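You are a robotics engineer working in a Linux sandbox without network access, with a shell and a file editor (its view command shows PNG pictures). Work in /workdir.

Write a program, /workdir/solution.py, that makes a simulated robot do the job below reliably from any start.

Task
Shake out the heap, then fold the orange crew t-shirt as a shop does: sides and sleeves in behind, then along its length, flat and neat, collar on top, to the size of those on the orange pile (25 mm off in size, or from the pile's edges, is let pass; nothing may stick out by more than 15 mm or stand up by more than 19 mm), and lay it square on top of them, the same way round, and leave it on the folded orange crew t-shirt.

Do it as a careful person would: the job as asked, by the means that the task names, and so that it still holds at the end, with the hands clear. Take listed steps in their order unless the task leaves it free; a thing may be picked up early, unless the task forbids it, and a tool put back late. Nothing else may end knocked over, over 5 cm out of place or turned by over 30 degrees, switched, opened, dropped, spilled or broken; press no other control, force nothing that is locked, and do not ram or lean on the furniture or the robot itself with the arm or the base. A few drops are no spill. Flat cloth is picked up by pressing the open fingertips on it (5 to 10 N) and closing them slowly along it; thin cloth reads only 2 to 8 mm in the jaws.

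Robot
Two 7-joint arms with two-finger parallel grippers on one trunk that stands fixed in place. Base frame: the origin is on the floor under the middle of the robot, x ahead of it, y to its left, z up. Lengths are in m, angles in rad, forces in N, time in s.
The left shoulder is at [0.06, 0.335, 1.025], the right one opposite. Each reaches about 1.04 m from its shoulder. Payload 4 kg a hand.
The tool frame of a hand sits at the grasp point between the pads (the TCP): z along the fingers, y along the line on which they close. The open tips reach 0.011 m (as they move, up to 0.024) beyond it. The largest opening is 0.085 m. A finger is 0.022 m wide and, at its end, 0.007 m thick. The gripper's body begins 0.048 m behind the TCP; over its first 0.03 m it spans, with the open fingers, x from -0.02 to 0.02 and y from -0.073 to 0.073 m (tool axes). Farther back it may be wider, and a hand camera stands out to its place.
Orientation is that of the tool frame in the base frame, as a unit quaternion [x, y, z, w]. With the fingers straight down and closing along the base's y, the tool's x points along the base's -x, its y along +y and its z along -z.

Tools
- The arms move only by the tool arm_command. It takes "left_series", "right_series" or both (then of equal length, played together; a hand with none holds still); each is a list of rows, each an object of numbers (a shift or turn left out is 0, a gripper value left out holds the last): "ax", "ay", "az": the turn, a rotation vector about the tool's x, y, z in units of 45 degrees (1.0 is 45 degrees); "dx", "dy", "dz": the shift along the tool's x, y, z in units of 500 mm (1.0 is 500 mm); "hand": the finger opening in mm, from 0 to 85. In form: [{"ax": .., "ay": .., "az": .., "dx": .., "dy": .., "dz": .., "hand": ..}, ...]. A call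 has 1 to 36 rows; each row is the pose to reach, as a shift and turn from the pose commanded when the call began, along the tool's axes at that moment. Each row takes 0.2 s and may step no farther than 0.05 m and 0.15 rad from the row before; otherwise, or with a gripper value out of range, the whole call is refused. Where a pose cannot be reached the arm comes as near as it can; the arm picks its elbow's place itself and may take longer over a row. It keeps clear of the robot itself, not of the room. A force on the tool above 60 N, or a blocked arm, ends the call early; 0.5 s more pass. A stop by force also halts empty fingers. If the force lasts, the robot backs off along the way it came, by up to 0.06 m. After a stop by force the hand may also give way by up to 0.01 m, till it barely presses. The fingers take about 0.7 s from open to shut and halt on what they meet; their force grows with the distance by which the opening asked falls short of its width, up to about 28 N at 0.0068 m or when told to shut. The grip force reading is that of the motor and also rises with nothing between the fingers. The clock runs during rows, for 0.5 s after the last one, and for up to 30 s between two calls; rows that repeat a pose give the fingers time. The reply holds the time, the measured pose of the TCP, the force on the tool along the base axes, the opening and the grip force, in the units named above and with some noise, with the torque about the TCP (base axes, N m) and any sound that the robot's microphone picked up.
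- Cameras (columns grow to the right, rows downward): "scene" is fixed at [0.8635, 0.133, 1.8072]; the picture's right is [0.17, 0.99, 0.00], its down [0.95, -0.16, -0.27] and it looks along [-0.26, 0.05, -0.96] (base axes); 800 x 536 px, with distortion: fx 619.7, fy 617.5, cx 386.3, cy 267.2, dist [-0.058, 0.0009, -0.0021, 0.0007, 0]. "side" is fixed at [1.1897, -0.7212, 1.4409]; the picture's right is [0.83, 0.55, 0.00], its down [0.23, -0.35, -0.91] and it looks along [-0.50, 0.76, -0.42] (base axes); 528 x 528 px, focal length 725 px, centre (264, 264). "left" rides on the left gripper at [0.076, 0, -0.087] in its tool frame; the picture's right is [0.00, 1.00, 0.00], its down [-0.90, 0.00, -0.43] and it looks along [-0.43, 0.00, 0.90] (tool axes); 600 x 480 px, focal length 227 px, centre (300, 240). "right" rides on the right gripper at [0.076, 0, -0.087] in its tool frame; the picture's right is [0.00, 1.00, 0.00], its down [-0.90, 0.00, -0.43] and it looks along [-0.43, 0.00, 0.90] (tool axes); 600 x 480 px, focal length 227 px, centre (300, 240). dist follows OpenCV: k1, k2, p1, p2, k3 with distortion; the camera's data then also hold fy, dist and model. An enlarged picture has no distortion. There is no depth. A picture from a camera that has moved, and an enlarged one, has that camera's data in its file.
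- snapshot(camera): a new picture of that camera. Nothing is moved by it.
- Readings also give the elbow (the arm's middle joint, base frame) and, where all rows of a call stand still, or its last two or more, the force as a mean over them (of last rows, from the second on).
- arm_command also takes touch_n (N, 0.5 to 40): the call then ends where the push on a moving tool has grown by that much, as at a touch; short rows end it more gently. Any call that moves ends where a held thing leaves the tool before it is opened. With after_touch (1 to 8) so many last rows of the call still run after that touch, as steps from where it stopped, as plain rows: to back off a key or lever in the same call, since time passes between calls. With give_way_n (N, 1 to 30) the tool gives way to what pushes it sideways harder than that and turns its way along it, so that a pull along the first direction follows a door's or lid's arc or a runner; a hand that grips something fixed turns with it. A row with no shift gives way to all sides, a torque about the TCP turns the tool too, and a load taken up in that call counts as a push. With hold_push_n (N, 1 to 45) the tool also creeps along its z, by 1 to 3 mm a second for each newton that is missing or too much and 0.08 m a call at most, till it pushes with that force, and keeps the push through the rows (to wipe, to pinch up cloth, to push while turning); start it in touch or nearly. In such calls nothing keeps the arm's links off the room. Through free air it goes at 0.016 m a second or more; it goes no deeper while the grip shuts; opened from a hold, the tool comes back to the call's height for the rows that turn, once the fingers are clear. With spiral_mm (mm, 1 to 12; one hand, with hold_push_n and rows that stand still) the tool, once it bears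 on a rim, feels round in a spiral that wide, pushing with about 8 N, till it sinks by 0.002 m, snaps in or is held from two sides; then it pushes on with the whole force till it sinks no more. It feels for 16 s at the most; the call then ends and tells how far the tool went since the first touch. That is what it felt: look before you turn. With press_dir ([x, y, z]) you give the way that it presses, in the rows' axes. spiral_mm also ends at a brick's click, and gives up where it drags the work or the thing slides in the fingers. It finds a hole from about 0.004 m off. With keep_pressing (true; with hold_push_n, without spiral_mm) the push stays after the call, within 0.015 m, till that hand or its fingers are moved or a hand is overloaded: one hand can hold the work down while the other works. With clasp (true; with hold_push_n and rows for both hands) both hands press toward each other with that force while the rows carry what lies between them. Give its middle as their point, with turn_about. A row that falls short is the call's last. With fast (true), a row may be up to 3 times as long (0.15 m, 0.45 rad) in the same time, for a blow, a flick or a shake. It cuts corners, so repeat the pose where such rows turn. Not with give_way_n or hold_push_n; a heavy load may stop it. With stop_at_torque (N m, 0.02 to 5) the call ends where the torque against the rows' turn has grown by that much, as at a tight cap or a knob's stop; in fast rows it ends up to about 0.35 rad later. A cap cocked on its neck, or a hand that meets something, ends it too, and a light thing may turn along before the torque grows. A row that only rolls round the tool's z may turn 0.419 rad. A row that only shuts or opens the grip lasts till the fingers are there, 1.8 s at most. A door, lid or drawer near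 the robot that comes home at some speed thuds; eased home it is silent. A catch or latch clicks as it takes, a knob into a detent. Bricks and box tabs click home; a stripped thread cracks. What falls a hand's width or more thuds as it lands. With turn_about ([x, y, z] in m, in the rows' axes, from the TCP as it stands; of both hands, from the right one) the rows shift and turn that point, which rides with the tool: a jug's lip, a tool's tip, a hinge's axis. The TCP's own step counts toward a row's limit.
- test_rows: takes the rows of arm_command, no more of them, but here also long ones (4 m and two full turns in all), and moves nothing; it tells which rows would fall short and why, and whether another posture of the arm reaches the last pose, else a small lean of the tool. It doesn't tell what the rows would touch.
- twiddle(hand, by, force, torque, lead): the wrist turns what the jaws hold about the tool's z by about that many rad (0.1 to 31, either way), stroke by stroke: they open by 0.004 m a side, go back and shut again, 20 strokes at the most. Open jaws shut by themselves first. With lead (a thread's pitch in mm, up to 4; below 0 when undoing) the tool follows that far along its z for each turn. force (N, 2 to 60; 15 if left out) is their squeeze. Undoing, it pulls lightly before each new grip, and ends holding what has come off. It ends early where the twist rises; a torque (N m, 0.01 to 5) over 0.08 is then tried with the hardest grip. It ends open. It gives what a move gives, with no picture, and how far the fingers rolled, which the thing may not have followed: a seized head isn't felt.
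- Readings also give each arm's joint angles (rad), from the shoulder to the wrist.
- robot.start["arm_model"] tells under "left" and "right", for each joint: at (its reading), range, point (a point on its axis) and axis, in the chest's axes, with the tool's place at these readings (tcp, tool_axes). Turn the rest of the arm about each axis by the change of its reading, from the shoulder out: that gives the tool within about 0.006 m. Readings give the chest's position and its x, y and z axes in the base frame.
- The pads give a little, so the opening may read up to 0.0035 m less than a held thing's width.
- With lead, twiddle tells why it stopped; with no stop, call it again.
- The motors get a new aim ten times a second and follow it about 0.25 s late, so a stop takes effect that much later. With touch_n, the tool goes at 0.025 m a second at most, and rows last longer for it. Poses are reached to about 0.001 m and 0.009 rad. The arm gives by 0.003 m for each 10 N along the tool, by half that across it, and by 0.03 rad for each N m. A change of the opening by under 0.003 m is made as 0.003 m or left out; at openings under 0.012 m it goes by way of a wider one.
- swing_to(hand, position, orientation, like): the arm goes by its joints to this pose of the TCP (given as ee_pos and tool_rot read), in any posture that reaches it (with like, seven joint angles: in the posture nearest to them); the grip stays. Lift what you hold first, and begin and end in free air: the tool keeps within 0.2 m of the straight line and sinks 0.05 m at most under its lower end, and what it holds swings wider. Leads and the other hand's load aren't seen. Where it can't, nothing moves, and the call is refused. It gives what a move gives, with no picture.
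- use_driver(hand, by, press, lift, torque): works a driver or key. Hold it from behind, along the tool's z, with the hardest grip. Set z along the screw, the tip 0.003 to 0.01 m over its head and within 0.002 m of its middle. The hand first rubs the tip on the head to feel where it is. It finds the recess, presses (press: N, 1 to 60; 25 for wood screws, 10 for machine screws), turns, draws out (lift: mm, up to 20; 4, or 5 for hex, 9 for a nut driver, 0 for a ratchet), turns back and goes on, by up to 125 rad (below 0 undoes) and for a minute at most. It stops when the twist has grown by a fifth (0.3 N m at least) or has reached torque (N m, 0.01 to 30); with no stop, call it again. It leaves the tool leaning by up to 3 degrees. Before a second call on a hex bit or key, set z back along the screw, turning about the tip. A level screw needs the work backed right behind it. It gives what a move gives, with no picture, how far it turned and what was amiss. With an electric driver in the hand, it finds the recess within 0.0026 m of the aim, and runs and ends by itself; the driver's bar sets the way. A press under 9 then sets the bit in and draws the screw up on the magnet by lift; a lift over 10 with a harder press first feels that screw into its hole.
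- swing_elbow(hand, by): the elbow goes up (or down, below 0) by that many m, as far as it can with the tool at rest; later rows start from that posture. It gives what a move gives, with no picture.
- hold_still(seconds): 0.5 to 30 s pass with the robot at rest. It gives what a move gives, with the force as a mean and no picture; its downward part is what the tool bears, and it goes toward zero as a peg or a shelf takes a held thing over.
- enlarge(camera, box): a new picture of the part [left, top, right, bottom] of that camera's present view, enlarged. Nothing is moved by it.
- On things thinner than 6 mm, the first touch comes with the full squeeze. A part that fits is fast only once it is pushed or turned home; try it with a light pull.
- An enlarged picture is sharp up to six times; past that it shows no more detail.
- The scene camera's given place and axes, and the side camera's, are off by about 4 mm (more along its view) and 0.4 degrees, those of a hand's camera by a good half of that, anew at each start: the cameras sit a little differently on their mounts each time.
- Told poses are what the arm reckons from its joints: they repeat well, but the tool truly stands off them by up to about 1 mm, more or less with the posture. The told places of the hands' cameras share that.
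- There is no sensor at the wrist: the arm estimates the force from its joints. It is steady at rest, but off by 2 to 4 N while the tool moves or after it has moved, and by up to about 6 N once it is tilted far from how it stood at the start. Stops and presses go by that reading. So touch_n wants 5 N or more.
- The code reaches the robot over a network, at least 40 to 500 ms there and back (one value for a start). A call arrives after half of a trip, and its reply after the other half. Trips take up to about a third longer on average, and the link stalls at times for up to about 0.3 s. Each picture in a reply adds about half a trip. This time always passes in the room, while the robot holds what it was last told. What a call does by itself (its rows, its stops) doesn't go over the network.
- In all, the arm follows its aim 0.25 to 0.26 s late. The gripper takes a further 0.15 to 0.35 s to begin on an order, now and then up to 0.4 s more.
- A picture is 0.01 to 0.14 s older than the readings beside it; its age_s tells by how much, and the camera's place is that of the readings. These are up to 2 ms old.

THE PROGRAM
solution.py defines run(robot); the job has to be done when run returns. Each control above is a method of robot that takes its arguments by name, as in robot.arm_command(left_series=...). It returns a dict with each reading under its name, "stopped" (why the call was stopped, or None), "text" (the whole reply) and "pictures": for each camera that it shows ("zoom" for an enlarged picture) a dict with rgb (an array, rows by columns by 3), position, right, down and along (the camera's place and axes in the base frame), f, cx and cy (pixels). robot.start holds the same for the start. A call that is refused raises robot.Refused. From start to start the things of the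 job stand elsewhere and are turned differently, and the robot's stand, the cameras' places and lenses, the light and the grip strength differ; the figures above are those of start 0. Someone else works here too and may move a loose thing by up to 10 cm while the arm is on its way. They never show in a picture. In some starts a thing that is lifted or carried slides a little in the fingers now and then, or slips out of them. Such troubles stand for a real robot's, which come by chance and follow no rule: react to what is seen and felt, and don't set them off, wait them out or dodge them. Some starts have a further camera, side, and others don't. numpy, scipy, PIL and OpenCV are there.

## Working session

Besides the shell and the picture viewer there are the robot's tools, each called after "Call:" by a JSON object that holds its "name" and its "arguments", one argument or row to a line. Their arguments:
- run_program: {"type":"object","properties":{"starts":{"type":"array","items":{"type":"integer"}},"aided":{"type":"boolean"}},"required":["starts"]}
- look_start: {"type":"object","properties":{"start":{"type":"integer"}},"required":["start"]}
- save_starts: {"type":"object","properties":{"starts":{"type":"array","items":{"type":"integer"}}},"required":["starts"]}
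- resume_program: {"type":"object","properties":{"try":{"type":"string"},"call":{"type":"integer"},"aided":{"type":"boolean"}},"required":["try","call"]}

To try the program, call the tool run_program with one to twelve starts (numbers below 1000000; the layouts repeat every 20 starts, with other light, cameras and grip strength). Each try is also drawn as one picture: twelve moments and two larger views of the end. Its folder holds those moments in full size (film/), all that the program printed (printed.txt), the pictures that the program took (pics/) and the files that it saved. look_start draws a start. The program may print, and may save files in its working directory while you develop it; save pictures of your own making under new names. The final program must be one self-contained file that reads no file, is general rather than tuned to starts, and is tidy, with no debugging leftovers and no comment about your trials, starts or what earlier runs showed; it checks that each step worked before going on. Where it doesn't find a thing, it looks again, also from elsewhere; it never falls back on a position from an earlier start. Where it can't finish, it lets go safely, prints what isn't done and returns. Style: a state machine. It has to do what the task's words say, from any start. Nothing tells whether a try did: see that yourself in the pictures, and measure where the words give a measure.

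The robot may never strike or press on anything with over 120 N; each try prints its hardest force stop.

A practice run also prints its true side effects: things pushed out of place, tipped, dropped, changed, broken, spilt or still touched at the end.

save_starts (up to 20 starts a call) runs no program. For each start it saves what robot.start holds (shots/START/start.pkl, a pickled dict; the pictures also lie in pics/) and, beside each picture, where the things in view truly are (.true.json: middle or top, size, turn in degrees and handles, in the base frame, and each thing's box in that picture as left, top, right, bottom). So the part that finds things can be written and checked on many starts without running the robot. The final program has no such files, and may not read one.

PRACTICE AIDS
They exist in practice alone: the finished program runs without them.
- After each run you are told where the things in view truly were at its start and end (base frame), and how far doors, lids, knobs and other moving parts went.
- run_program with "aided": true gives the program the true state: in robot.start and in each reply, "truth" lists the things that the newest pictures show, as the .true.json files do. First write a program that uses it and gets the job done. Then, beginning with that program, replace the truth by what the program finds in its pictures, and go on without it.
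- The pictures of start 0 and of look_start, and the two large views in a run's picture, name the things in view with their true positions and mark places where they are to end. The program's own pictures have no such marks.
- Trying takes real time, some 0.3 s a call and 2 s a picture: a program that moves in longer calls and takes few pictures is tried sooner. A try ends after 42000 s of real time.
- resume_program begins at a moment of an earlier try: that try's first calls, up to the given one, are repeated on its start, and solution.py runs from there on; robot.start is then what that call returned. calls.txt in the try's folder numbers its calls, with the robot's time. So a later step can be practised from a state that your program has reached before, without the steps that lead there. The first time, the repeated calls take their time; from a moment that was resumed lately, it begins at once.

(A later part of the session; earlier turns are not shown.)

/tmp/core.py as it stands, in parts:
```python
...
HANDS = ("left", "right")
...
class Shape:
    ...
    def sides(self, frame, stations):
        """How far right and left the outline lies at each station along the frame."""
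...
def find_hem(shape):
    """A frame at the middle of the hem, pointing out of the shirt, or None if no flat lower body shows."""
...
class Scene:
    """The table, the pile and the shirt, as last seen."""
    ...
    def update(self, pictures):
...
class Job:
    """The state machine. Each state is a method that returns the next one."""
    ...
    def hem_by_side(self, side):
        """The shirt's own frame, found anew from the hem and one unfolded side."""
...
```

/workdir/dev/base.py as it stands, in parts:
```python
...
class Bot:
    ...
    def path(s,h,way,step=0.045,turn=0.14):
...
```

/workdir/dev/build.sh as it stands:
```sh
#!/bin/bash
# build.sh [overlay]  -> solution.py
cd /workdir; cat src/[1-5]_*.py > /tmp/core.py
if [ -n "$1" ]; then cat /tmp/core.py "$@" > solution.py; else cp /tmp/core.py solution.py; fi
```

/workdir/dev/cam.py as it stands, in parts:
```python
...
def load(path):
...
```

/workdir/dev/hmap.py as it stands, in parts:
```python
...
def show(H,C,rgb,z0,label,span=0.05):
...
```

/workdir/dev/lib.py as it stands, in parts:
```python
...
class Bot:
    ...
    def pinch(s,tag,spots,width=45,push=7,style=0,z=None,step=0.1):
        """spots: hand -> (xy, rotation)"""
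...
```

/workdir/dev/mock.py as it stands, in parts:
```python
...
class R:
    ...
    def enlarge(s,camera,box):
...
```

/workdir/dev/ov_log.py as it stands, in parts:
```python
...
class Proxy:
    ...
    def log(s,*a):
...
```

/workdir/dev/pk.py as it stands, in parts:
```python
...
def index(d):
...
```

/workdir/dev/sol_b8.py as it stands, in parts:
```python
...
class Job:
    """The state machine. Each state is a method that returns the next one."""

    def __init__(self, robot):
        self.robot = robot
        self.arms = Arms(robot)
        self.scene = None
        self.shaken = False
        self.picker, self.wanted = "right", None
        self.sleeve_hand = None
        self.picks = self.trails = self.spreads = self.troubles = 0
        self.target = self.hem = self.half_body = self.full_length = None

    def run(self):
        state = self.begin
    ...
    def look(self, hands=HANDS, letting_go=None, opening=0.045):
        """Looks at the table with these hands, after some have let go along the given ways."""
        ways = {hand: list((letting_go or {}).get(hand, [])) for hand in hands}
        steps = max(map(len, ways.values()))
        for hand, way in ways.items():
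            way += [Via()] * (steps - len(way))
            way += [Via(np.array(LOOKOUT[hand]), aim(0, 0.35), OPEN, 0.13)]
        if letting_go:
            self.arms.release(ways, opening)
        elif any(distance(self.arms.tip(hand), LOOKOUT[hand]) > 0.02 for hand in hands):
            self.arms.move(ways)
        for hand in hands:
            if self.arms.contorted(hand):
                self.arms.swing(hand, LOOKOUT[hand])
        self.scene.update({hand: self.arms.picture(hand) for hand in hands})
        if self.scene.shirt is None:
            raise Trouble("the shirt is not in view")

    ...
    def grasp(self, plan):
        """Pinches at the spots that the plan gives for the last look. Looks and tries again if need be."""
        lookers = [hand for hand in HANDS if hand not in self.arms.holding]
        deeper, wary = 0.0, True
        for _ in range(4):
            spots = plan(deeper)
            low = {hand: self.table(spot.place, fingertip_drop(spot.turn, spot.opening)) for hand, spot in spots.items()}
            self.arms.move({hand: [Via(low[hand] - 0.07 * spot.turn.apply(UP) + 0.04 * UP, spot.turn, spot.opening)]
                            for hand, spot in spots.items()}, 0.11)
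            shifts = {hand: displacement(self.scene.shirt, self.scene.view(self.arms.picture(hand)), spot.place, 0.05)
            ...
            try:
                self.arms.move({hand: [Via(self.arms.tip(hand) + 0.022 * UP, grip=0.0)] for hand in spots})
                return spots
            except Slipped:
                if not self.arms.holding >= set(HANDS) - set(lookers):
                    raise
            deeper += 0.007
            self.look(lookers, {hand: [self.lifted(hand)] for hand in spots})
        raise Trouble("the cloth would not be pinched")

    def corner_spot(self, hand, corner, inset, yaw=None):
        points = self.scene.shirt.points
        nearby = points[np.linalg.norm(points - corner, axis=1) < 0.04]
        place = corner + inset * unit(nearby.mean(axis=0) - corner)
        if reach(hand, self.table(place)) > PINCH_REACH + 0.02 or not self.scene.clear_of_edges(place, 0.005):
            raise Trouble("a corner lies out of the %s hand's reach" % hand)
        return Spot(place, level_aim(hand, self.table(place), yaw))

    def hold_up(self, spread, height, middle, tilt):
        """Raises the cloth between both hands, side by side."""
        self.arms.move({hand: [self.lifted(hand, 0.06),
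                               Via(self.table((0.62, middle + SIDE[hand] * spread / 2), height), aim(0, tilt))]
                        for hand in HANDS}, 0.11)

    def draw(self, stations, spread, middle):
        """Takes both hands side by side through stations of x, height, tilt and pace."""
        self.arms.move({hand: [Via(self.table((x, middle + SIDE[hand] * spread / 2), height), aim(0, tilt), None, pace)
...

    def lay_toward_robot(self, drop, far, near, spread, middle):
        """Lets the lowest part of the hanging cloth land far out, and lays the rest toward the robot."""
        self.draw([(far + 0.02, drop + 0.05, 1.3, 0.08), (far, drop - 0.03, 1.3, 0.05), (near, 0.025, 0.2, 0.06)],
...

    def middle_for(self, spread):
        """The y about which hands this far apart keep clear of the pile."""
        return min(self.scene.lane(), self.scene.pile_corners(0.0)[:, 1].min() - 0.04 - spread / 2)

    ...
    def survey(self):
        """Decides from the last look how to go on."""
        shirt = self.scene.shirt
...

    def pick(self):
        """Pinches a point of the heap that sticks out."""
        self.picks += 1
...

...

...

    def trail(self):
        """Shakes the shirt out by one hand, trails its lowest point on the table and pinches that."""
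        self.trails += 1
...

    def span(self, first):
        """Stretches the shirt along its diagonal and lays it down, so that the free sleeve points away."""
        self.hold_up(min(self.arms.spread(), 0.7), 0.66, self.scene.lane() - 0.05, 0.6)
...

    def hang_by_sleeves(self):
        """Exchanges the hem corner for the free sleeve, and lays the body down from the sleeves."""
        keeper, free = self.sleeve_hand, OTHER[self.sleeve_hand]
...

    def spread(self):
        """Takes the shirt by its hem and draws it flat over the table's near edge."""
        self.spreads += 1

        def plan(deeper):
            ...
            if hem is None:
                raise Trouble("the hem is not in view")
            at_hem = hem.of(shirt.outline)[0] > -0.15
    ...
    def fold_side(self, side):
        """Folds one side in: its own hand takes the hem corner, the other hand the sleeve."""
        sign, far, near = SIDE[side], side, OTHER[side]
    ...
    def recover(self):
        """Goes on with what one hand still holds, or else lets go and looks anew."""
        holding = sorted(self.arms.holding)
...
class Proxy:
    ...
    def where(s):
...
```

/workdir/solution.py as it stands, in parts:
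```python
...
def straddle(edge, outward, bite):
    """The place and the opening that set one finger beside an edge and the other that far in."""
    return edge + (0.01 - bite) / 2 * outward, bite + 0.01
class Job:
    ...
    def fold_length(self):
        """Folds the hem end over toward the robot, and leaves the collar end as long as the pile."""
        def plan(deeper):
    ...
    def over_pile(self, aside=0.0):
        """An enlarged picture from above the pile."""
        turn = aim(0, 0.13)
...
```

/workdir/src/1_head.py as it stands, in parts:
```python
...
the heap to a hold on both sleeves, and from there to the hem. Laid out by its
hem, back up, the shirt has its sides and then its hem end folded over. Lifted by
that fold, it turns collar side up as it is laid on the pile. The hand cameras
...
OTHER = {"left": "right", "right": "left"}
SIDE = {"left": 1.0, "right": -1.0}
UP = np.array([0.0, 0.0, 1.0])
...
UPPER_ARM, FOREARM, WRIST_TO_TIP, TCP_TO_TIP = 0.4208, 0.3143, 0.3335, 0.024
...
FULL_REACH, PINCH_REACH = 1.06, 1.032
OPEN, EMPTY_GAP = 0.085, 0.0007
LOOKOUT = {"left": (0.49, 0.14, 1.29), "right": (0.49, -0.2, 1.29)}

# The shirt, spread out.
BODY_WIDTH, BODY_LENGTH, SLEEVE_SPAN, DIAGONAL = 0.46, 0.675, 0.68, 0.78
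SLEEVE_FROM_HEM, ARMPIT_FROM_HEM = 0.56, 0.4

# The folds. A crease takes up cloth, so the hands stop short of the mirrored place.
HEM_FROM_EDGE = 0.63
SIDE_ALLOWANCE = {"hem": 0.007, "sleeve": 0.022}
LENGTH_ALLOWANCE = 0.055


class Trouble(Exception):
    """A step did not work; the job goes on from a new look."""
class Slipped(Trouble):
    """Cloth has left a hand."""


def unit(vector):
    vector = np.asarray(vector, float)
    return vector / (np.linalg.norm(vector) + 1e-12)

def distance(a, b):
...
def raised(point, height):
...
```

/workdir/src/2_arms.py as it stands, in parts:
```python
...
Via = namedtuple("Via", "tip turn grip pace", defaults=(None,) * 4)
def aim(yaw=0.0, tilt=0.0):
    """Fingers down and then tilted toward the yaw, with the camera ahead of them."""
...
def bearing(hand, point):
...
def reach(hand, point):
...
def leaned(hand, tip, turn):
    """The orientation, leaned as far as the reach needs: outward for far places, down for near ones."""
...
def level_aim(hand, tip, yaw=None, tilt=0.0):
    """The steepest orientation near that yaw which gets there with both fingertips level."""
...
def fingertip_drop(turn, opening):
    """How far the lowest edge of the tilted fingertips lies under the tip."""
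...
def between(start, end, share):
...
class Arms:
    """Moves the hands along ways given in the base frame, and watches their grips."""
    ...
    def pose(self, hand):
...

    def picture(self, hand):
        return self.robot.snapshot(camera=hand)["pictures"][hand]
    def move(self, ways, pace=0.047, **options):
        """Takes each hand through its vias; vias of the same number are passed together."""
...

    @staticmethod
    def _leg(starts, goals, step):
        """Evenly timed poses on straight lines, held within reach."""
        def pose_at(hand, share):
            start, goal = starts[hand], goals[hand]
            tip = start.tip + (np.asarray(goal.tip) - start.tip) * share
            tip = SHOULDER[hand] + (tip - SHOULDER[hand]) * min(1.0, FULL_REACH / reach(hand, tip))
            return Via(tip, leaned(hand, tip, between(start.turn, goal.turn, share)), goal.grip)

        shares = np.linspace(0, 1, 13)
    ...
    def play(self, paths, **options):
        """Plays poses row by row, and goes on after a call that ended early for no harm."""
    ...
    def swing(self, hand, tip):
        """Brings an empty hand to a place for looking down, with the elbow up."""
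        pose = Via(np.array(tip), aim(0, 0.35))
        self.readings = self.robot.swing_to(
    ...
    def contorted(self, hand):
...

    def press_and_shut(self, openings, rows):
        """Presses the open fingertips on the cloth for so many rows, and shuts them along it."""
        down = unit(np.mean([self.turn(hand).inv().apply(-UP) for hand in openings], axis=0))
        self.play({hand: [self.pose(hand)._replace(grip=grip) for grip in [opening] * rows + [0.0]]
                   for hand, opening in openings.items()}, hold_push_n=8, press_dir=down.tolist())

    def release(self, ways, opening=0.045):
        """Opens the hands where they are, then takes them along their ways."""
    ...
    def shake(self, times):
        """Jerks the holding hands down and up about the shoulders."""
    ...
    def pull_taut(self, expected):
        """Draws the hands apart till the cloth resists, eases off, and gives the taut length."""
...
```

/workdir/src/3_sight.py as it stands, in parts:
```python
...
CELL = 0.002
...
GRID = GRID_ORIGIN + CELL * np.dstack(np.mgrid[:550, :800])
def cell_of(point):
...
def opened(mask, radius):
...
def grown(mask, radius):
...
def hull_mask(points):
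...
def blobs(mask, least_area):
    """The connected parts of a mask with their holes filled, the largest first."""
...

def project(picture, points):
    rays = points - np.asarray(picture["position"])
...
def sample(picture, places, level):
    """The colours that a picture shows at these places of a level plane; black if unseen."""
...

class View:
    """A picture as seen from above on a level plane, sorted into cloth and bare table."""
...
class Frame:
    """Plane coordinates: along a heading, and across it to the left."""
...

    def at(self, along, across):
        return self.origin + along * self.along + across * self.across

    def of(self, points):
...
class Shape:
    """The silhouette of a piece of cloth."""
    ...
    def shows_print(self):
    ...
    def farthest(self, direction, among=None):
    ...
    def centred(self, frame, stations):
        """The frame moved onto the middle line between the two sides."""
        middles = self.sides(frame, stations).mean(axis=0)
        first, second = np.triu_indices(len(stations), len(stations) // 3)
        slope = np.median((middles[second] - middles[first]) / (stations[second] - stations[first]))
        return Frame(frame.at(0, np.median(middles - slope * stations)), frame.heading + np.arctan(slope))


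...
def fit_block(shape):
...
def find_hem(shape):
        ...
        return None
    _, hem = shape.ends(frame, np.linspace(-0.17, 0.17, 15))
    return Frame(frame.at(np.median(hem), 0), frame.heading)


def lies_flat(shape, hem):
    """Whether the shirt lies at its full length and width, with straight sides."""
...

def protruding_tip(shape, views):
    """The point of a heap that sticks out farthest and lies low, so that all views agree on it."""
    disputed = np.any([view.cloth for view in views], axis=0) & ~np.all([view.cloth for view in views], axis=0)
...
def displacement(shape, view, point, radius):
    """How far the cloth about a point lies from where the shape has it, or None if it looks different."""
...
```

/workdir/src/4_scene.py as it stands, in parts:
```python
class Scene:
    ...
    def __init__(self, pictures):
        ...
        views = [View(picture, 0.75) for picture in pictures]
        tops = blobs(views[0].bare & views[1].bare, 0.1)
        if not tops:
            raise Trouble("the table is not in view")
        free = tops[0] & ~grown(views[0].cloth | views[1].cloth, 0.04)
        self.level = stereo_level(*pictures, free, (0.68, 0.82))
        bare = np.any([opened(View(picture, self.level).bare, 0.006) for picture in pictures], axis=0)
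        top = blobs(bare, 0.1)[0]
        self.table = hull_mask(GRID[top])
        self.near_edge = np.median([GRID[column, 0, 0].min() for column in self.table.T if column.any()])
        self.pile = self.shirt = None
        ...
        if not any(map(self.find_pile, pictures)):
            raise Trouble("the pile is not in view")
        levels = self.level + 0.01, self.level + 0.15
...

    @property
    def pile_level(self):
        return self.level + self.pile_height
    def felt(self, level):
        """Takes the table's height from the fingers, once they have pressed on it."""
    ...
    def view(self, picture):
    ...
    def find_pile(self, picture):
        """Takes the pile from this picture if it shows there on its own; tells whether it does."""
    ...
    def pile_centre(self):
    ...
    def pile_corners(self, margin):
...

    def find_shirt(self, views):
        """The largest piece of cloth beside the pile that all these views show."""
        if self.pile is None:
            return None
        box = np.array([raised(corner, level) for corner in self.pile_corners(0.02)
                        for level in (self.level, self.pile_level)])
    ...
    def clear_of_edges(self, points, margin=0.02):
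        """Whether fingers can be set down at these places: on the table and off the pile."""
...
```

View /workdir/view/h1.png

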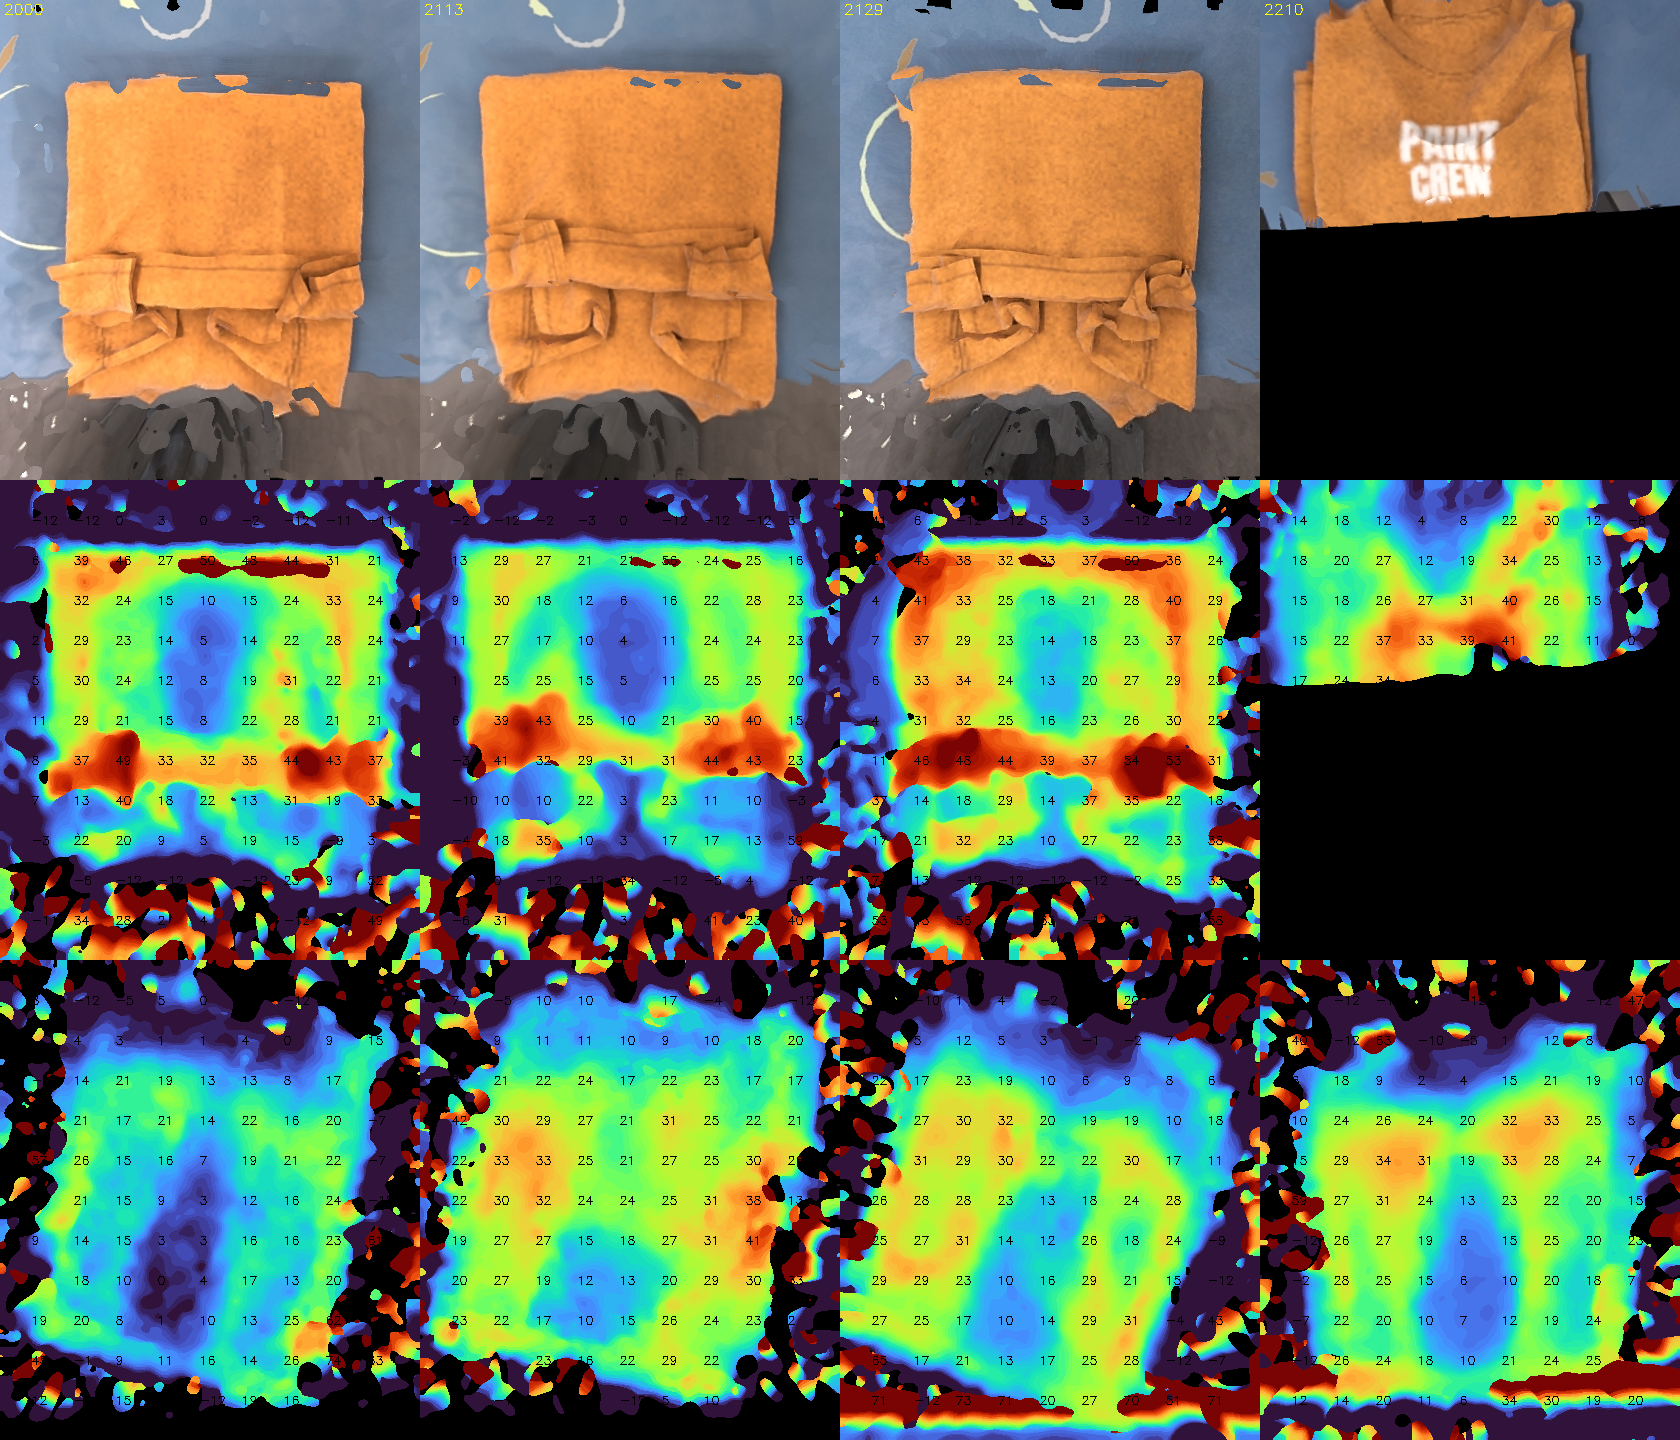

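```bash
cd /workdir && python3 - <<'E'
import glob,re,numpy as np
for d in sorted(glob.glob('runs/011_*')):
    L=open(d+'/log.txt').read().split('\n'); out=[]; K=None; hang=[]
    for i,l in enumerate(L):
        if l.startswith('     K'):
            K=np.array(eval(l[7:l.rindex(']')+1]))
            p=next(x for x in L[i::-1] if x.startswith('#'))
            if re.search(r'fold_length.*grasp\[1\]|fold_length\[|fold_length_a\[|carry\[|through',p.split()[1]): out.append('%s %3d'%(p.split()[1].split('/')[-1][:5],np.linalg.norm(K[0,:2]-K[1,:2])*1000))
        if 'after side right' in l or 'packet' in l or 'FINAL' in l: out.append('%s %3d'%(l.split()[0],np.linalg.norm(K[0,:2]-K[1,:2])*1000))
    print(d[-4:],' | '.join(out))
E
python3 dev/pk.py view/b.png 4 480 'runs/011_start2175,runs/011_start2067,runs/011_start2000' 'left fold_length/fold_length/grasp@1' 'right.*fold_length/grasp@0' 'right.*fold_length/grasp@1' 'right.*fold_length/release@0' ; grep -n 'snapshot.*fold_length' runs/011_start2175/log.txt
```

```text
2000 after 168 | grasp 199 | fold_ 216 | packet 193 | fold_ 193 | carry 196 | throu 212 | throu 222 | throu 238 | FINAL 238
2024 after 179 | grasp 190 | fold_ 192 | packet 189 | fold_ 189 | carry 226 | throu 237 | throu 236 | throu 243 | FINAL 243
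2056 after 163 | grasp 190 | fold_ 202 | packet 182 | fold_ 182 | carry 196 | throu 207 | throu 213 | throu 222 | FINAL 221
2067 after 155 | grasp 197 | fold_ 201 | packet 180 | fold_ 180 | carry 195 | throu 210 | throu 254 | throu 274 | FINAL 274
2088 after 191 | grasp 194 | fold_ 210 | packet 196 | fold_ 196 | carry 187 | throu 188 | throu 196 | throu 197 | FINAL 196
2113 after 161 | grasp 171 | fold_ 179 | packet 155 | fold_ 155 | carry 199 | throu 209 | throu 229 | throu 236 | FINAL 236
2129 after 161 | grasp 192 | fold_ 221 | packet 196 | fold_ 196 | carry 202 | throu 179 | throu 188 | throu 199 | FINAL 199
2154 after 187 | grasp 192 | fold_ 190 | packet 185 | fold_ 185 | carry 213 | throu 239 | throu 247 | throu 264 | FINAL 264
2175 after 194 | grasp 221 | fold_ 224 | packet 228 | fold_ 228 | carry 240 | throu 254 | throu 313 | throu 332 | FINAL 332
2182 after 184 | grasp 181 | fold_ 182 | fold_ 183 | packet 181 | fold_ 181 | carry 185 | throu 194 | throu 163 | throu 161 | FINAL 161
2210 after 158 | grasp 155 | fold_ 152 | fold_ 136 | packet 131 | fold_ 131 | carry 142 | throu 151 | throu 147 | throu 146 | FINAL 145
2237 after 170 | grasp 170 | fold_ 169 | fold_ 148 | packet 148 | fold_ 148 | carry 133 | throu 151 | throu 136 | throu 131 | FINAL 132
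236:   snapshot left call 80 fold_length/grasp/grasp/picture
238:   snapshot right call 81 fold_length/grasp/grasp/picture
250:   snapshot left call 85 fold_length/fold_length/grasp
251:   snapshot right call 86 fold_length/fold_length/grasp
255:   snapshot side call 88 fold_length/fold_length/look/release
256:   snapshot left call 89 fold_length/fold_length/look/release
257:   snapshot right call 90 fold_length/fold_length/look/release
267:   snapshot left call 94 fold_length/fold_length/look/picture
268:   snapshot right call 95 fold_length/fold_length/look/picture
270:   snapshot side call 96 fold_length
```

```bash
cd /workdir && cat dev/cam.py | head -20; cat > dev/replay.py <<'E'
import sys,glob,re,numpy as np
sys.path.insert(0,'/workdir/dev'); sys.path.insert(0,'/tmp')
from cam import load; from pk import index
import core
from core import *
class Run:
    def __init__(s,d):
        s.d=d; s.I=index(d); s.L=open(d+'/log.txt').read().split('\n')
        s.scene=Scene([s.pic('left.*begin',0),s.pic('left.*begin',1)]); s.scene.level=float([l for l in s.L if l.startswith('   level')][3].split()[1])
    def pic(s,pat,k=0): return load([x[0] for x in s.I if re.search(pat,x[1])][k])
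    def look(s,pat,k=0): s.scene.update({h:s.pic(h+'.*'+pat,k) for h in HANDS}); return s.scene.shirt
E
dev/build.sh; cp dev/ov9.py /tmp/; cat > /tmp/t.py <<'E'
import sys; sys.path.insert(0,'/workdir/dev')
from replay import *
f=lambda v:' '.join('%4d'%round(x*1000) for x in v)
st=np.array([-0.6,-0.54,-0.48,-0.4,-0.3,-0.2,-0.08,-0.03])
for d in sorted(glob.glob('/workdir/runs/011_*')):
    r=Run(d); j=Job.__new__(Job); j.scene=r.scene
    sh=r.look('spread/look/picture',-1); j.hem=find_hem(sh); j.half_body=np.median(np.abs(sh.sides(j.hem,np.linspace(-0.3,-0.06,12))))
    sh=r.look('fold_side/look/picture',0); hem=j.hem_by_side('right'); a=sh.sides(hem,st)[1]
    sh=r.look('fold_side/look/picture',1); b=sh.sides(hem,st)
    print(d[-4:],r.L[0][-26:-14],'%.3f'%j.half_body,'first',f(a),'| then',f(b[1]),'| right',f(b[0]))
E
python3 /tmp/t.py
```

```text
import cv2, numpy as np, json, pickle
def load(path):
    p=json.load(open(path[:-4]+'.json'))
    p={k:(np.array(v) if isinstance(v,list) else v) for k,v in p.items()}
    p['rgb']=cv2.imread(path)[:,:,::-1].copy()
    return p
def project(p,P):
    d=np.asarray(P,float)-p['position']
    z=d@p['along']; x=d@p['right']/z; y=d@p['down']/z
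    if 'dist' in p:
        k1,k2,p1,p2,k3=p['dist']; r=x*x+y*y; s=1+k1*r+k2*r*r+k3*r**3
        x,y=x*s+2*p1*x*y+p2*(r+2*x*x), y*s+p1*(r+2*y*y)+2*p2*x*y
    u=p['f']*x+p['cx']; v=p.get('fy',p['f'])*y+p['cy']
    u=np.where(z>0.02,u,-1e4)
    return np.stack([u,v],-1)
def top(p,z=0.74,x0=0.25,x1=1.35,y0=-0.85,y1=0.95,res=0.002):
    xs=np.arange(x1,x0,-res); ys=np.arange(y1,y0,-res)
    X,Y=np.meshgrid(xs,ys,indexing='ij')
    uv=project(p,np.stack([X,Y,np.full_like(X,z)],-1)).astype(np.float32)
    return cv2.remap(p['rgb'],uv[...,0],uv[...,1],cv2.INTER_LINEAR)
2000 , 0.4, 0.022 0.236 first  149  148  148  153  159  160  163  165 | then  149  148  146  151  157  156  155  157 | right -137 -138 -138 -139 -141 -140 -141 -143
2024 , 0.22, 0.02 0.233 first  147  149  148  147  153  153  156  156 | then  149  149  148  147  153  149  148  148 | right -133 -131 -136 -141 -143 -150 -155 -157
2056 ', 0.4, 0.01 0.238 first  133  133  134  140  144  154  157  160 | then  135  133  134  140  142  148  149  148 | right -161 -181 -166 -166 -166 -162 -161 -158
2067 ', 0.4, 0.00 0.235 first  119  122  129  135  143  145  151  150 | then  121  122  127  131  137  135  137  134 | right -149 -150 -147 -149 -151 -153 -155 -154
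2088  0.22, 0.014 0.236 first  135  138  138  144  147  146  147  147 | then  135  138  136  140  141  138  137  138 | right -147 -147 -150 -152 -157 -158 -159 -163
2113 , 0.4, 0.022 0.234 first  142  148  148  148  150  148  149  151 | then  142  148  146  146  144  140  135  135 | right -134 -138 -139 -146 -152 -156 -155 -153
2129 ', 0.4, 0.01 0.233 first  138  137  139  144  149  155  162  165 | then  138  137  139  142  145  147  152  155 | right -144 -147 -145 -148 -149 -147 -142 -141
2154 0.22, 0.022, 0.234 first  148  148  147  150  157  159  162  165 | then  146  148  147  150  155  155  154  157 | right -148 -144 -143 -146 -145 -145 -146 -149
2175 ', 0.4, 0.00 0.234 first  120  124  129  135  144  147  152  155 | then  120  124  127  135  140  139  138  141 | right -146 -146 -149 -154 -156 -159 -162 -163
2182 ', 1.0, 0.01 0.232 first  128  132  136  144  149  157  165  171 | then  128  132  136  142  145  151  157  161 | right -152 -154 -152 -154 -153 -153 -153 -153
2210 , 0.35, 0.01 0.236 first  141  138  138  143  149  152  157  157 | then  141  138  138  141  145  146  149  147 | right -130 -130 -130 -133 -139 -141 -143 -143
2237  0.35, 0.022 0.236 first  153  153  153  156  159  161  161  160 | then  153  153  153  154  155  155  153  154 | right -138 -140 -140 -146 -150 -151 -153 -154
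```

```bash
cd /workdir && mkdir -p dev/old/src_b9 && cp src/* dev/old/src_b9/ && python3 - <<'E'
import re
def sub(f,a,b,n=1):
    s=open(f).read(); assert s.count(a)>=1,(f,a); open(f,'w').write(s.replace(a,b,n))
H,A,S,C,J=['src/'+x for x in('1_head.py','2_arms.py','3_sight.py','4_scene.py','5_job.py')]
sub(H,'''LOOKOUT = {"left": (0.49, 0.14, 1.29), "right": (0.49, -0.2, 1.29)}
''','''
# Where the hands look from, and by how much they shift to look again.
LOOKOUT = {"left": np.array([0.49, 0.14, 1.29]), "right": np.array([0.49, -0.2, 1.29])}
OTHER_VIEWS = ((0.15, 0.1, 0.05), (0.0, -0.12, 0.12), (0.25, 0.0, -0.05))
''')
sub(H,'''# The folds. A crease takes up cloth, so the hands stop short of the mirrored place.
HEM_FROM_EDGE = 0.63
SIDE_ALLOWANCE = {"hem": 0.007, "sleeve": 0.022}
LENGTH_ALLOWANCE = 0.055
''','''# The folds. The allowances make up for the cloth that a crease takes and that a pinch drags.
# The sides are folded narrower than the pile, as they ease apart while the shirt hangs.
HEM_FROM_EDGE = 0.63
NARROWER = {"hem": 0.007, "sleeve": 0.015}
SIDE_ALLOWANCE = {"hem": -0.003, "sleeve": 0.023}
LENGTH_ALLOWANCE = 0.04
CARRY_INSET = 0.04

# What the task lets pass, and when the robot stops trying (s).
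OFF_SIZE, STICK_OUT, STAND_UP = 0.025, 0.015, 0.019
MOST_TROUBLES, LAST_RESTART = 12, 600
''')
sub(H,'''    """Cloth has left a hand."""
''','''    """Cloth has left a hand."""


class Missing(Trouble):
    """The shirt is not to be seen on the table."""
''')
sub(A,'''    def press_and_shut(self, openings, rows):
        """Presses the open fingertips on the cloth for so many rows, and shuts them along it."""
        down = unit(np.mean([self.turn(hand).inv().apply(-UP) for hand in openings], axis=0))
        self.play({hand: [self.pose(hand)._replace(grip=grip) for grip in [opening] * rows + [0.0]]
                   for hand, opening in openings.items()}, hold_push_n=8, press_dir=down.tolist())
''','''    def pinch(self, openings, rows, slides=None):
        """Presses the open fingertips on the cloth for so many rows, shuts them along it and tries the hold.

        A hand with a slide moves by it while it shuts, so that one of its fingers stays in place.
        Gives the height of the surface that was felt.
        """
        paths = {}
        for hand, opening in openings.items():
            tip, turn = self.tip(hand), self.turn(hand)
            paths[hand] = [Via(tip, turn, opening)] * rows
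            if slides:
                paths[hand] += [Via(tip + share * raised(slides[hand], 0), turn, opening + share * (0.014 - opening))
                                for share in (1 / 3, 2 / 3, 1)]
            paths[hand].append(paths[hand][-1]._replace(grip=0.0))
        down = unit(np.mean([self.turn(hand).inv().apply(-UP) for hand in openings], axis=0))
        self.play(paths, hold_push_n=8, press_dir=down.tolist())
        surface = min(self.tip(hand)[2] - fingertip_drop(self.turn(hand), 0) for hand in openings) - 0.002
        self.holding |= set(openings)
        self.move({hand: [Via(self.tip(hand) + 0.022 * UP, grip=0.0)] for hand in openings})
        return surface
''')
sub(A,'''    def picture(self, hand):''','''    def time(self):
        return self.readings["time"]

    def picture(self, hand):''')
sub(A,"pose = Via(np.array(tip), aim(0, 0.35))","pose = Via(tip, aim(0, 0.35))")
sub(S,'''class View:''','''def relief(first, second, places, levels):
    """The height of a surface over a grid of places, from two pictures of it."""
    def blurred(image, width):
        return cv2.GaussianBlur(image, (0, 0), width)

    def agreement(level):
        greys = (sample(picture, places, level).sum(axis=2, dtype=np.float32) for picture in (first, second))
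        a, b = (blurred(grey, 0.8) - blurred(grey, 4) for grey in greys)
        return blurred(blurred(a * b, 3) / np.sqrt(blurred(a * a, 3) * blurred(b * b, 3) + 1e-3), 5)

    scores = np.array([agreement(level) for level in levels])
    heights = levels[scores.argmax(axis=0)]
    return ndimage.median_filter(np.where(scores.max(axis=0) > 0.3, heights, np.median(heights)), 11)


class View:''')
sub(S,'''    def at(self, along, across):
        return self.origin + along * self.along + across * self.across''','''    def at(self, along, across):
        return self.origin + np.multiply.outer(along, self.along) + np.multiply.outer(across, self.across)''')
sub(S,'''def protruding_tip(shape, views):
    """The point of a heap that sticks out farthest and lies low, so that all views agree on it."""''','''def bulge(stations, edge):
    """How far an edge strays at most from its own straight line."""
    first, second = np.triu_indices(len(stations), len(stations) // 3)
    rest = edge - stations * np.median((edge[second] - edge[first]) / (stations[second] - stations[first]))
    return np.abs(rest - np.median(rest)).max()


def protruding_tips(shape, views):
    """A heap's outline, first the points that stick out farthest and lie low, so that all views agree."""''')
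sub(C,'''        bare = np.any([opened(View(picture, self.level).bare, 0.006) for picture in pictures], axis=0)
        top = blobs(bare, 0.1)[0]
        self.table = hull_mask(GRID[top])
''','''        bare = np.any([opened(View(picture, self.level).bare, 0.006) for picture in pictures], axis=0)
        self.table = hull_mask(GRID[self._table_top(bare)])
''')
sub(C,'''        tops = blobs(views[0].bare & views[1].bare, 0.1)
        if not tops:
            raise Trouble("the table is not in view")
        free = tops[0] & ~grown(views[0].cloth | views[1].cloth, 0.04)
''','''        free = self._table_top(views[0].bare & views[1].bare) & ~grown(views[0].cloth | views[1].cloth, 0.04)
''')
sub(C,'''    @property
    def pile_level''','''    @staticmethod
    def _table_top(bare):
        tops = blobs(bare, 0.1)
        if not tops:
            raise Trouble("the table is not in view")
        return tops[0]

    @property
    def pile_level''')
sub(C,'''    def find_shirt(self, views):
        """The largest piece of cloth beside the pile that all these views show."""
        if self.pile is None:
            return None
''','''    def on_pile(self, pictures):
        """The outline of what lies on the pile, and places on its top with their heights."""
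        views = [View(picture, self.pile_level + 0.016) for picture in pictures]
        pieces = blobs(views[0].cloth & views[1].cloth & grown(self.table, 0.05), 0.06)
        if not pieces:
            raise Trouble("the pile is not in view")
        shape = min((Shape(mask, views[0]) for mask in pieces), key=lambda s: distance(s.centre, self.pile_centre()))
        frame, length, width = self.pile
        places = frame.at(*np.mgrid[0.025:length - 0.04:0.0012, 0.03 - width / 2:width / 2 - 0.03:0.0012])
        heights = relief(*pictures, places, self.pile_level + np.arange(-0.015, 0.1, 0.0015))
        return shape, places.reshape(-1, 2), heights.ravel()

    def find_shirt(self, views):
        """The largest piece of cloth beside the pile that all these views show."""
''')
E
cat > src/5_job.py <<'E'
# ---------------------------------------------------------------------------- job

# Where and how a hand pinches; goal is for the step that follows.
Spot = namedtuple("Spot", "place turn opening goal slide", defaults=(0.045, None, None))


def straddle(edge, outward, bite):
    """The place and the opening that set one finger beside an edge and the other that far in."""
    return edge + (0.01 - bite) / 2 * outward, bite + 0.01


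class Job:
    """The state machine. Each state is a method that returns the next one.

    begin > survey > pick > trail > span > hang_by_sleeves > survey > spread > survey
    > fold_sides > fold_length > carry > inspect. A step that fails leads to recover,
    a shirt that lies badly on the pile to take_off, and too many failures to give_up.
    """

    def __init__(self, robot):
        self.robot = robot
        self.arms = Arms(robot)
        self.scene = None
        self.undone = "the shirt is not shaken out, folded or laid on the pile"
        self.shaken = False
        self.picker, self.wanted = "right", None
        self.trailer = self.sleeve_hand = None
        self.trails = self.spreads = self.troubles = 0
        self.length = self.width = self.hem = self.half_body = None

    def run(self):
        state = self.begin
        while state:
            try:
                state = state()
            except (Trouble, self.robot.Refused) as trouble:
                print("%s: %s" % (state.__name__, trouble))
                self.troubles += 1
                state = self.recover if self.troubles < MOST_TROUBLES else self.give_up

    # ------------------------------------------------------------ looking and pinching

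    def table(self, point, height=0.0):
        return raised(point, self.scene.level + height)

    def look(self, hands=HANDS, letting_go=None, opening=0.045):
        """Looks at the table with these hands, after some have let go along the given ways."""
        ways = {hand: list((letting_go or {}).get(hand, [])) for hand in hands}
        steps = max(map(len, ways.values()))
        for hand, way in ways.items():
            way += [Via()] * (steps - len(way))
            way += [Via(LOOKOUT[hand], aim(0, 0.35), OPEN, 0.13)]
        if letting_go:
            self.arms.release(ways, opening)
        elif any(distance(self.arms.tip(hand), LOOKOUT[hand]) > 0.02 for hand in hands):
            self.arms.move(ways)
        for hand in hands:
            if self.arms.contorted(hand):
                self.arms.swing(hand, LOOKOUT[hand])
        for shift in (None,) + OTHER_VIEWS:
            if shift:
                self.arms.move({hand: [Via(LOOKOUT[hand] + shift)] for hand in hands}, 0.1)
            self.scene.update({hand: self.arms.picture(hand) for hand in hands})
            if self.scene.shirt:
                return
        raise Missing("the shirt is not in view")

    def over_pile(self, aside=0.0):
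        """An enlarged picture from above the pile."""
        turn = aim(0, 0.13)
        camera = raised(self.scene.pile_centre() + (-0.025, aside), self.scene.pile_level + 0.5)
        self.arms.move({"left": [Via(camera - turn.apply([0.076, 0, -0.087 - TCP_TO_TIP]), turn, OPEN), Via()]}, 0.13)
        return self.robot.enlarge(camera="left", box=[125, 5, 475, 285])["pictures"]["zoom"]

    def view_pile_top(self):
        return self.scene.on_pile([self.over_pile(aside) for aside in (0.05, -0.05)])

    def lifted(self, hand, height=0.08):
        return Via(self.arms.tip(hand) + height * UP, pace=0.045)

    def grasp(self, plan):
        """Pinches at the spots that the plan gives for the last look. Looks and tries again if need be."""
        lookers = [hand for hand in HANDS if hand not in self.arms.holding]
        deeper, wary = 0.0, True
        for _ in range(4):
            spots = plan(deeper)
            low = {hand: self.table(spot.place, fingertip_drop(spot.turn, spot.opening)) for hand, spot in spots.items()}
            self.arms.move({hand: [Via(low[hand] - 0.07 * spot.turn.apply(UP) + 0.04 * UP, spot.turn, spot.opening)]
                            for hand, spot in spots.items()}, 0.11)
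            shifts = {hand: displacement(self.scene.shirt, self.scene.view(self.arms.picture(hand)), spot.place, 0.05)
                      for hand, spot in spots.items()}
            if wary and any(shift is None for shift in shifts.values()):
                wary = False
                self.look(lookers)
                continue
            for hand, shift in shifts.items():
                if shift is not None:
                    low[hand][:2] += shift
            self.arms.move({hand: [Via(low[hand] + 0.025 * UP), Via(low[hand] + 0.001 * UP, pace=0.012)] for hand in spots})
            openings = {hand: spot.opening for hand, spot in spots.items()}
            slides = {hand: spot.slide for hand, spot in spots.items() if spot.slide is not None}
            try:
                self.scene.felt(self.arms.pinch(openings, 2 if self.scene.touches else 6, slides))
                return spots
            except Slipped:
                if not self.arms.holding >= set(HANDS) - set(lookers):
                    raise
            deeper += 0.007
            self.look(lookers, {hand: [self.lifted(hand)] for hand in spots})
        raise Trouble("the cloth would not be pinched")

    def corner_spot(self, hand, corner, inset, yaw=None):
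        points = self.scene.shirt.points
        nearby = points[np.linalg.norm(points - corner, axis=1) < 0.04]
        place = corner + inset * unit(nearby.mean(axis=0) - corner)
        if reach(hand, self.table(place)) > PINCH_REACH + 0.02 or not self.scene.clear_of_edges(place, 0.005):
            raise Trouble("a corner lies out of the %s hand's reach" % hand)
        return Spot(place, level_aim(hand, self.table(place), yaw))

    # ------------------------------------------------------------ carrying cloth

    def aside(self, hand):
        return Via(self.table((0.5, self.scene.lane() + SIDE[hand] * 0.52), 0.45), aim(0, 0.35), OPEN)

    def hold_up(self, spread, height, middle, tilt):
        """Raises the cloth between both hands, side by side."""
        self.arms.move({hand: [self.lifted(hand, 0.06),
                               Via(self.table((0.62, middle + SIDE[hand] * spread / 2), height), aim(0, tilt))]
                        for hand in HANDS}, 0.11)

    def draw(self, stations, spread, middle):
        """Takes both hands side by side through stations of x, height, tilt and pace."""
        self.arms.move({hand: [Via(self.table((x, middle + SIDE[hand] * spread / 2), height), aim(0, tilt), None, pace)
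                               for x, height, tilt, pace in stations] for hand in HANDS})

    def lay_toward_robot(self, drop, far, near, spread, middle):
        """Lets the lowest part of the hanging cloth land far out, and lays the rest toward the robot."""
        self.draw([(far + 0.02, drop + 0.05, 1.3, 0.08), (far, drop - 0.03, 1.3, 0.05), (near, 0.025, 0.2, 0.06)],
                  spread, middle)

    def middle_for(self, spread):
        """The y about which hands this far apart keep clear of the pile."""
        return min(self.scene.lane(), self.scene.pile_corners(0.0)[:, 1].min() - 0.04 - spread / 2)

    def put_down(self):
        """Lowers whatever the hands hold onto the table."""
        def way(hand):
            if hand not in self.arms.holding:
                return [self.lifted(hand), self.aside(hand)]
            y = self.scene.lane() + SIDE[hand] * 0.12
            return [self.lifted(hand), Via(self.table((0.8, y), 0.7), aim(0, 0.8)), Via(self.table((0.58, y), 0.08), aim(0, 0.3))]

        if self.arms.holding:
            self.arms.move({hand: way(hand) for hand in HANDS}, 0.06)

    # ------------------------------------------------------------ states: from the heap to a flat shirt

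    def begin(self):
        """Finds the table, the pile and the shirt. After a failure it looks from elsewhere."""
        shift = OTHER_VIEWS[self.troubles % len(OTHER_VIEWS)] if self.troubles else 0.0
        for hand in reversed(HANDS):
            self.arms.swing(hand, LOOKOUT[hand] + shift)
        pictures = [self.arms.picture("left")]
        self.arms.move({"left": [Via(self.arms.tip("left") + (0, 0.3, 0))]}, 0.1)
        pictures.append(self.arms.picture("left"))
        self.scene = Scene(pictures)
        self.length, self.width = self.scene.pile.length + 0.012, self.scene.pile.width + 0.007
        self.look()
        return self.survey

    def survey(self):
        """Decides from the last look how to go on."""
        shirt = self.scene.shirt
        hem = find_hem(shirt) if self.shaken else None
        if hem is None or self.spreads >= 3:
            return self.pick
        if lies_flat(shirt, hem):
            if shirt.shows_print():
                self.picker, self.wanted = "right", self.sleeve_tip(hem, "left")
                return self.pick
            place = (self.scene.near_edge + HEM_FROM_EDGE, self.scene.lane())
            if abs(hem.heading) < 0.12 and np.all(np.abs(hem.origin - place) < (0.035, 0.05)):
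                return self.fold_sides
        return self.spread

    def pick(self):
        """Pinches a point of the heap that sticks out."""
        if self.arms.time() > LAST_RESTART:
            return self.give_up
        picker, wanted = self.picker, self.wanted
        self.picker, self.wanted = "right", None
        self.trails = self.spreads = 0

        def plan(deeper):
            views = list(self.scene.views.values())
            tips = protruding_tips(self.scene.find_shirt(views) or self.scene.shirt, views)
            if wanted is not None:
                tips = tips[np.argsort(np.linalg.norm(tips - wanted, axis=1))]
            for hand in (picker, OTHER[picker]):
                usable = self.scene.clear_of_edges(tips) & [reach(hand, self.table(tip)) < PINCH_REACH for tip in tips]
                if usable.any():
                    return {hand: self.corner_spot(hand, tips[usable][0], 0.014 + deeper)}
            raise Missing("no edge of the shirt lies free on the table")

        try:
            (self.sleeve_hand,) = self.grasp(plan)
        except Missing:
            return self.take_off
        return self.trail

    def trail(self):
        """Shakes the shirt out by one hand, trails its lowest point on the table and pinches that."""
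        self.trails += 1
        (hand,) = self.arms.holding
        free, side, lane = OTHER[hand], SIDE[hand], self.scene.lane()
        self.arms.move({hand: [self.lifted(hand, 0.06), Via(self.table((0.66, lane + 0.12), 0.88), aim(-0.4 * side, 0.9))],
                        free: [Via(), self.aside(free)]}, 0.12)
        self.arms.shake(2)
        self.trailer, self.shaken = hand, True
        self.undone = "the shirt is not folded or laid on the pile"
        self.arms.move({hand: [Via(self.table((0.65, lane), 0.8)),
                               Via(self.table((0.63, lane + side * 0.28), 0.56), aim(0, 0.5)),
                               Via(self.table((0.62, lane + side * 0.38), 0.52)),
                               Via(self.table((0.6, lane + side * 0.48), 0.42), aim(0, 0.3))],
                        free: [Via(), Via(), Via(LOOKOUT[free])]}, 0.06)
        self.look([free])
        self.grasp(lambda deeper: {free: self.corner_spot(free, self.scene.shirt.farthest((0, -side)), 0.012 + deeper)})
        return self.span

    def span(self):
        """Stretches the shirt along its diagonal and lays it down, so that the free sleeve points away."""
        self.hold_up(min(self.arms.spread(), 0.7), 0.66, self.scene.lane() - 0.05, 0.6)
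        length = self.arms.pull_taut(DIAGONAL)
        if length < 0.9 * DIAGONAL and self.trails < 3:
            hand, self.sleeve_hand = self.trailer, OTHER[self.sleeve_hand]
            self.arms.release({hand: [Via(self.arms.tip(hand) + (-0.08, SIDE[hand] * 0.08, 0.03))]}, 0.06)
            return self.trail
        self.arms.shake(1)
        spread = length - 0.03
        self.lay_toward_robot(0.5, 0.88, self.scene.near_edge + 0.03, spread, self.middle_for(spread))
        return self.hang_by_sleeves

    def hang_by_sleeves(self):
        """Exchanges the hem corner for the free sleeve, and lays the body down from the sleeves."""
        keeper, free = self.sleeve_hand, OTHER[self.sleeve_hand]
        kept, left_off = self.arms.tip(keeper)[:2], self.arms.tip(free)[:2]
        self.look([free], {free: [self.lifted(free)]})
        sleeve = self.scene.shirt.farthest((1, 0))
        if distance(sleeve, kept) < distance(sleeve, left_off) and self.trails < 3:
            self.look(HANDS, {keeper: [self.lifted(keeper)]})
            self.picker, self.wanted = keeper, sleeve
            return self.pick
        self.grasp(lambda deeper: {free: self.corner_spot(free, self.scene.shirt.farthest((1, 0)), 0.016 + deeper)})
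        self.hold_up(min(self.arms.spread(), 0.62), 0.74, self.middle_for(SLEEVE_SPAN), 0.6)
        spread = self.arms.pull_taut(SLEEVE_SPAN) - 0.016
        self.arms.shake(2)
        self.lay_toward_robot(SLEEVE_FROM_HEM, 0.95, 0.47, spread, self.middle_for(spread))
        self.look(HANDS, {hand: [self.lifted(hand)] for hand in HANDS})
        return self.survey

    def spread(self):
        """Takes the shirt by its hem and draws it flat over the table's near edge."""
        self.spreads += 1

        def plan(deeper):
            shirt = self.scene.shirt
            hem = find_hem(shirt)
            if hem is None:
                raise Trouble("the hem is not in view")
            at_hem = hem.of(shirt.outline)[0] > -0.15
            corners = sorted((shirt.farthest(hem.along + side * hem.across, at_hem) for side in (1, -1)),
                             key=lambda corner: -corner[1])
            return {hand: self.corner_spot(hand, corner, 0.019 + deeper, 0.0) for hand, corner in zip(HANDS, corners)}

        self.grasp(plan)
        self.sleeve_hand = None
        edge, lane = self.scene.near_edge, self.scene.lane()
        self.hold_up(min(self.arms.spread(), BODY_WIDTH - 0.06), 0.76, lane, 0.7)
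        spread = self.arms.pull_taut(BODY_WIDTH - 0.015) - 0.014
        self.arms.shake(2)
        end = edge + HEM_FROM_EDGE - 0.02
        self.draw([(edge - 0.04, 0.72, 0.3, 0.08), (edge - 0.03, 0.35, 0.1, 0.1), (edge + 0.1, 0.12, 0.1, 0.07),
                   (end - 0.12, 0.06, 0.6, 0.06), (end, 0.022, 0.9, 0.04)], spread, lane)
        self.look(HANDS, {hand: [Via(self.arms.tip(hand) + (-0.02, 0, 0.08))] for hand in HANDS})
        return self.survey

    # ------------------------------------------------------------ states: folding

    def sleeve_tip(self, hem, side):
        shirt = self.scene.shirt
        along, _ = hem.of(shirt.outline)
        among = (along < -ARMPIT_FROM_HEM - 0.03) & self.scene.clear_of_edges(shirt.outline)
        return shirt.farthest(SIDE[side] * hem.across - 0.45 * hem.along, among)

    def side_edge(self, side, stations):
        """How far from the shirt's middle line its edge lies on that side."""
        return SIDE[side] * self.scene.shirt.sides(self.hem, stations)[int(side == "left")]

    def follow_hem(self, side):
        """Finds the shirt's own frame anew, from the hem and one unfolded side."""
        shirt, sign = self.scene.shirt, SIDE[side]
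        along, across = self.hem.of(shirt.points)
        self.hem = Frame(self.hem.at(np.percentile(along, 99), np.median(across)), self.hem.heading)
        stations = np.linspace(-ARMPIT_FROM_HEM + 0.07, -0.06, 12)
        slope, offset = np.polyfit(stations, sign * (self.side_edge(side, stations) - self.half_body), 1)
        self.hem = shirt.far_end(Frame(self.hem.at(0, offset), self.hem.heading + np.arctan(slope)))

    def fold_sides(self):
        """Folds both sides in over the back, with their sleeves."""
        shirt = self.scene.shirt
        self.hem = find_hem(shirt)
        self.half_body = np.median(np.abs(shirt.sides(self.hem, np.linspace(-0.3, -0.06, 12))))
        stations = np.linspace(-SLEEVE_FROM_HEM, -0.06, 12)
        for side in HANDS:
            self.fold_side(side, side == HANDS[-1])
            if np.abs(self.side_edge(side, stations) - self.width / 2).max() > 0.045:
                raise Trouble("the %s side does not lie folded in" % side)
        if abs(np.mean(sum(self.side_edge(side, stations) for side in HANDS)) - self.width) > OFF_SIZE + 0.005:
            raise Trouble("the shirt is not as wide as the pile")
        return self.fold_length

    def fold_side(self, side, second):
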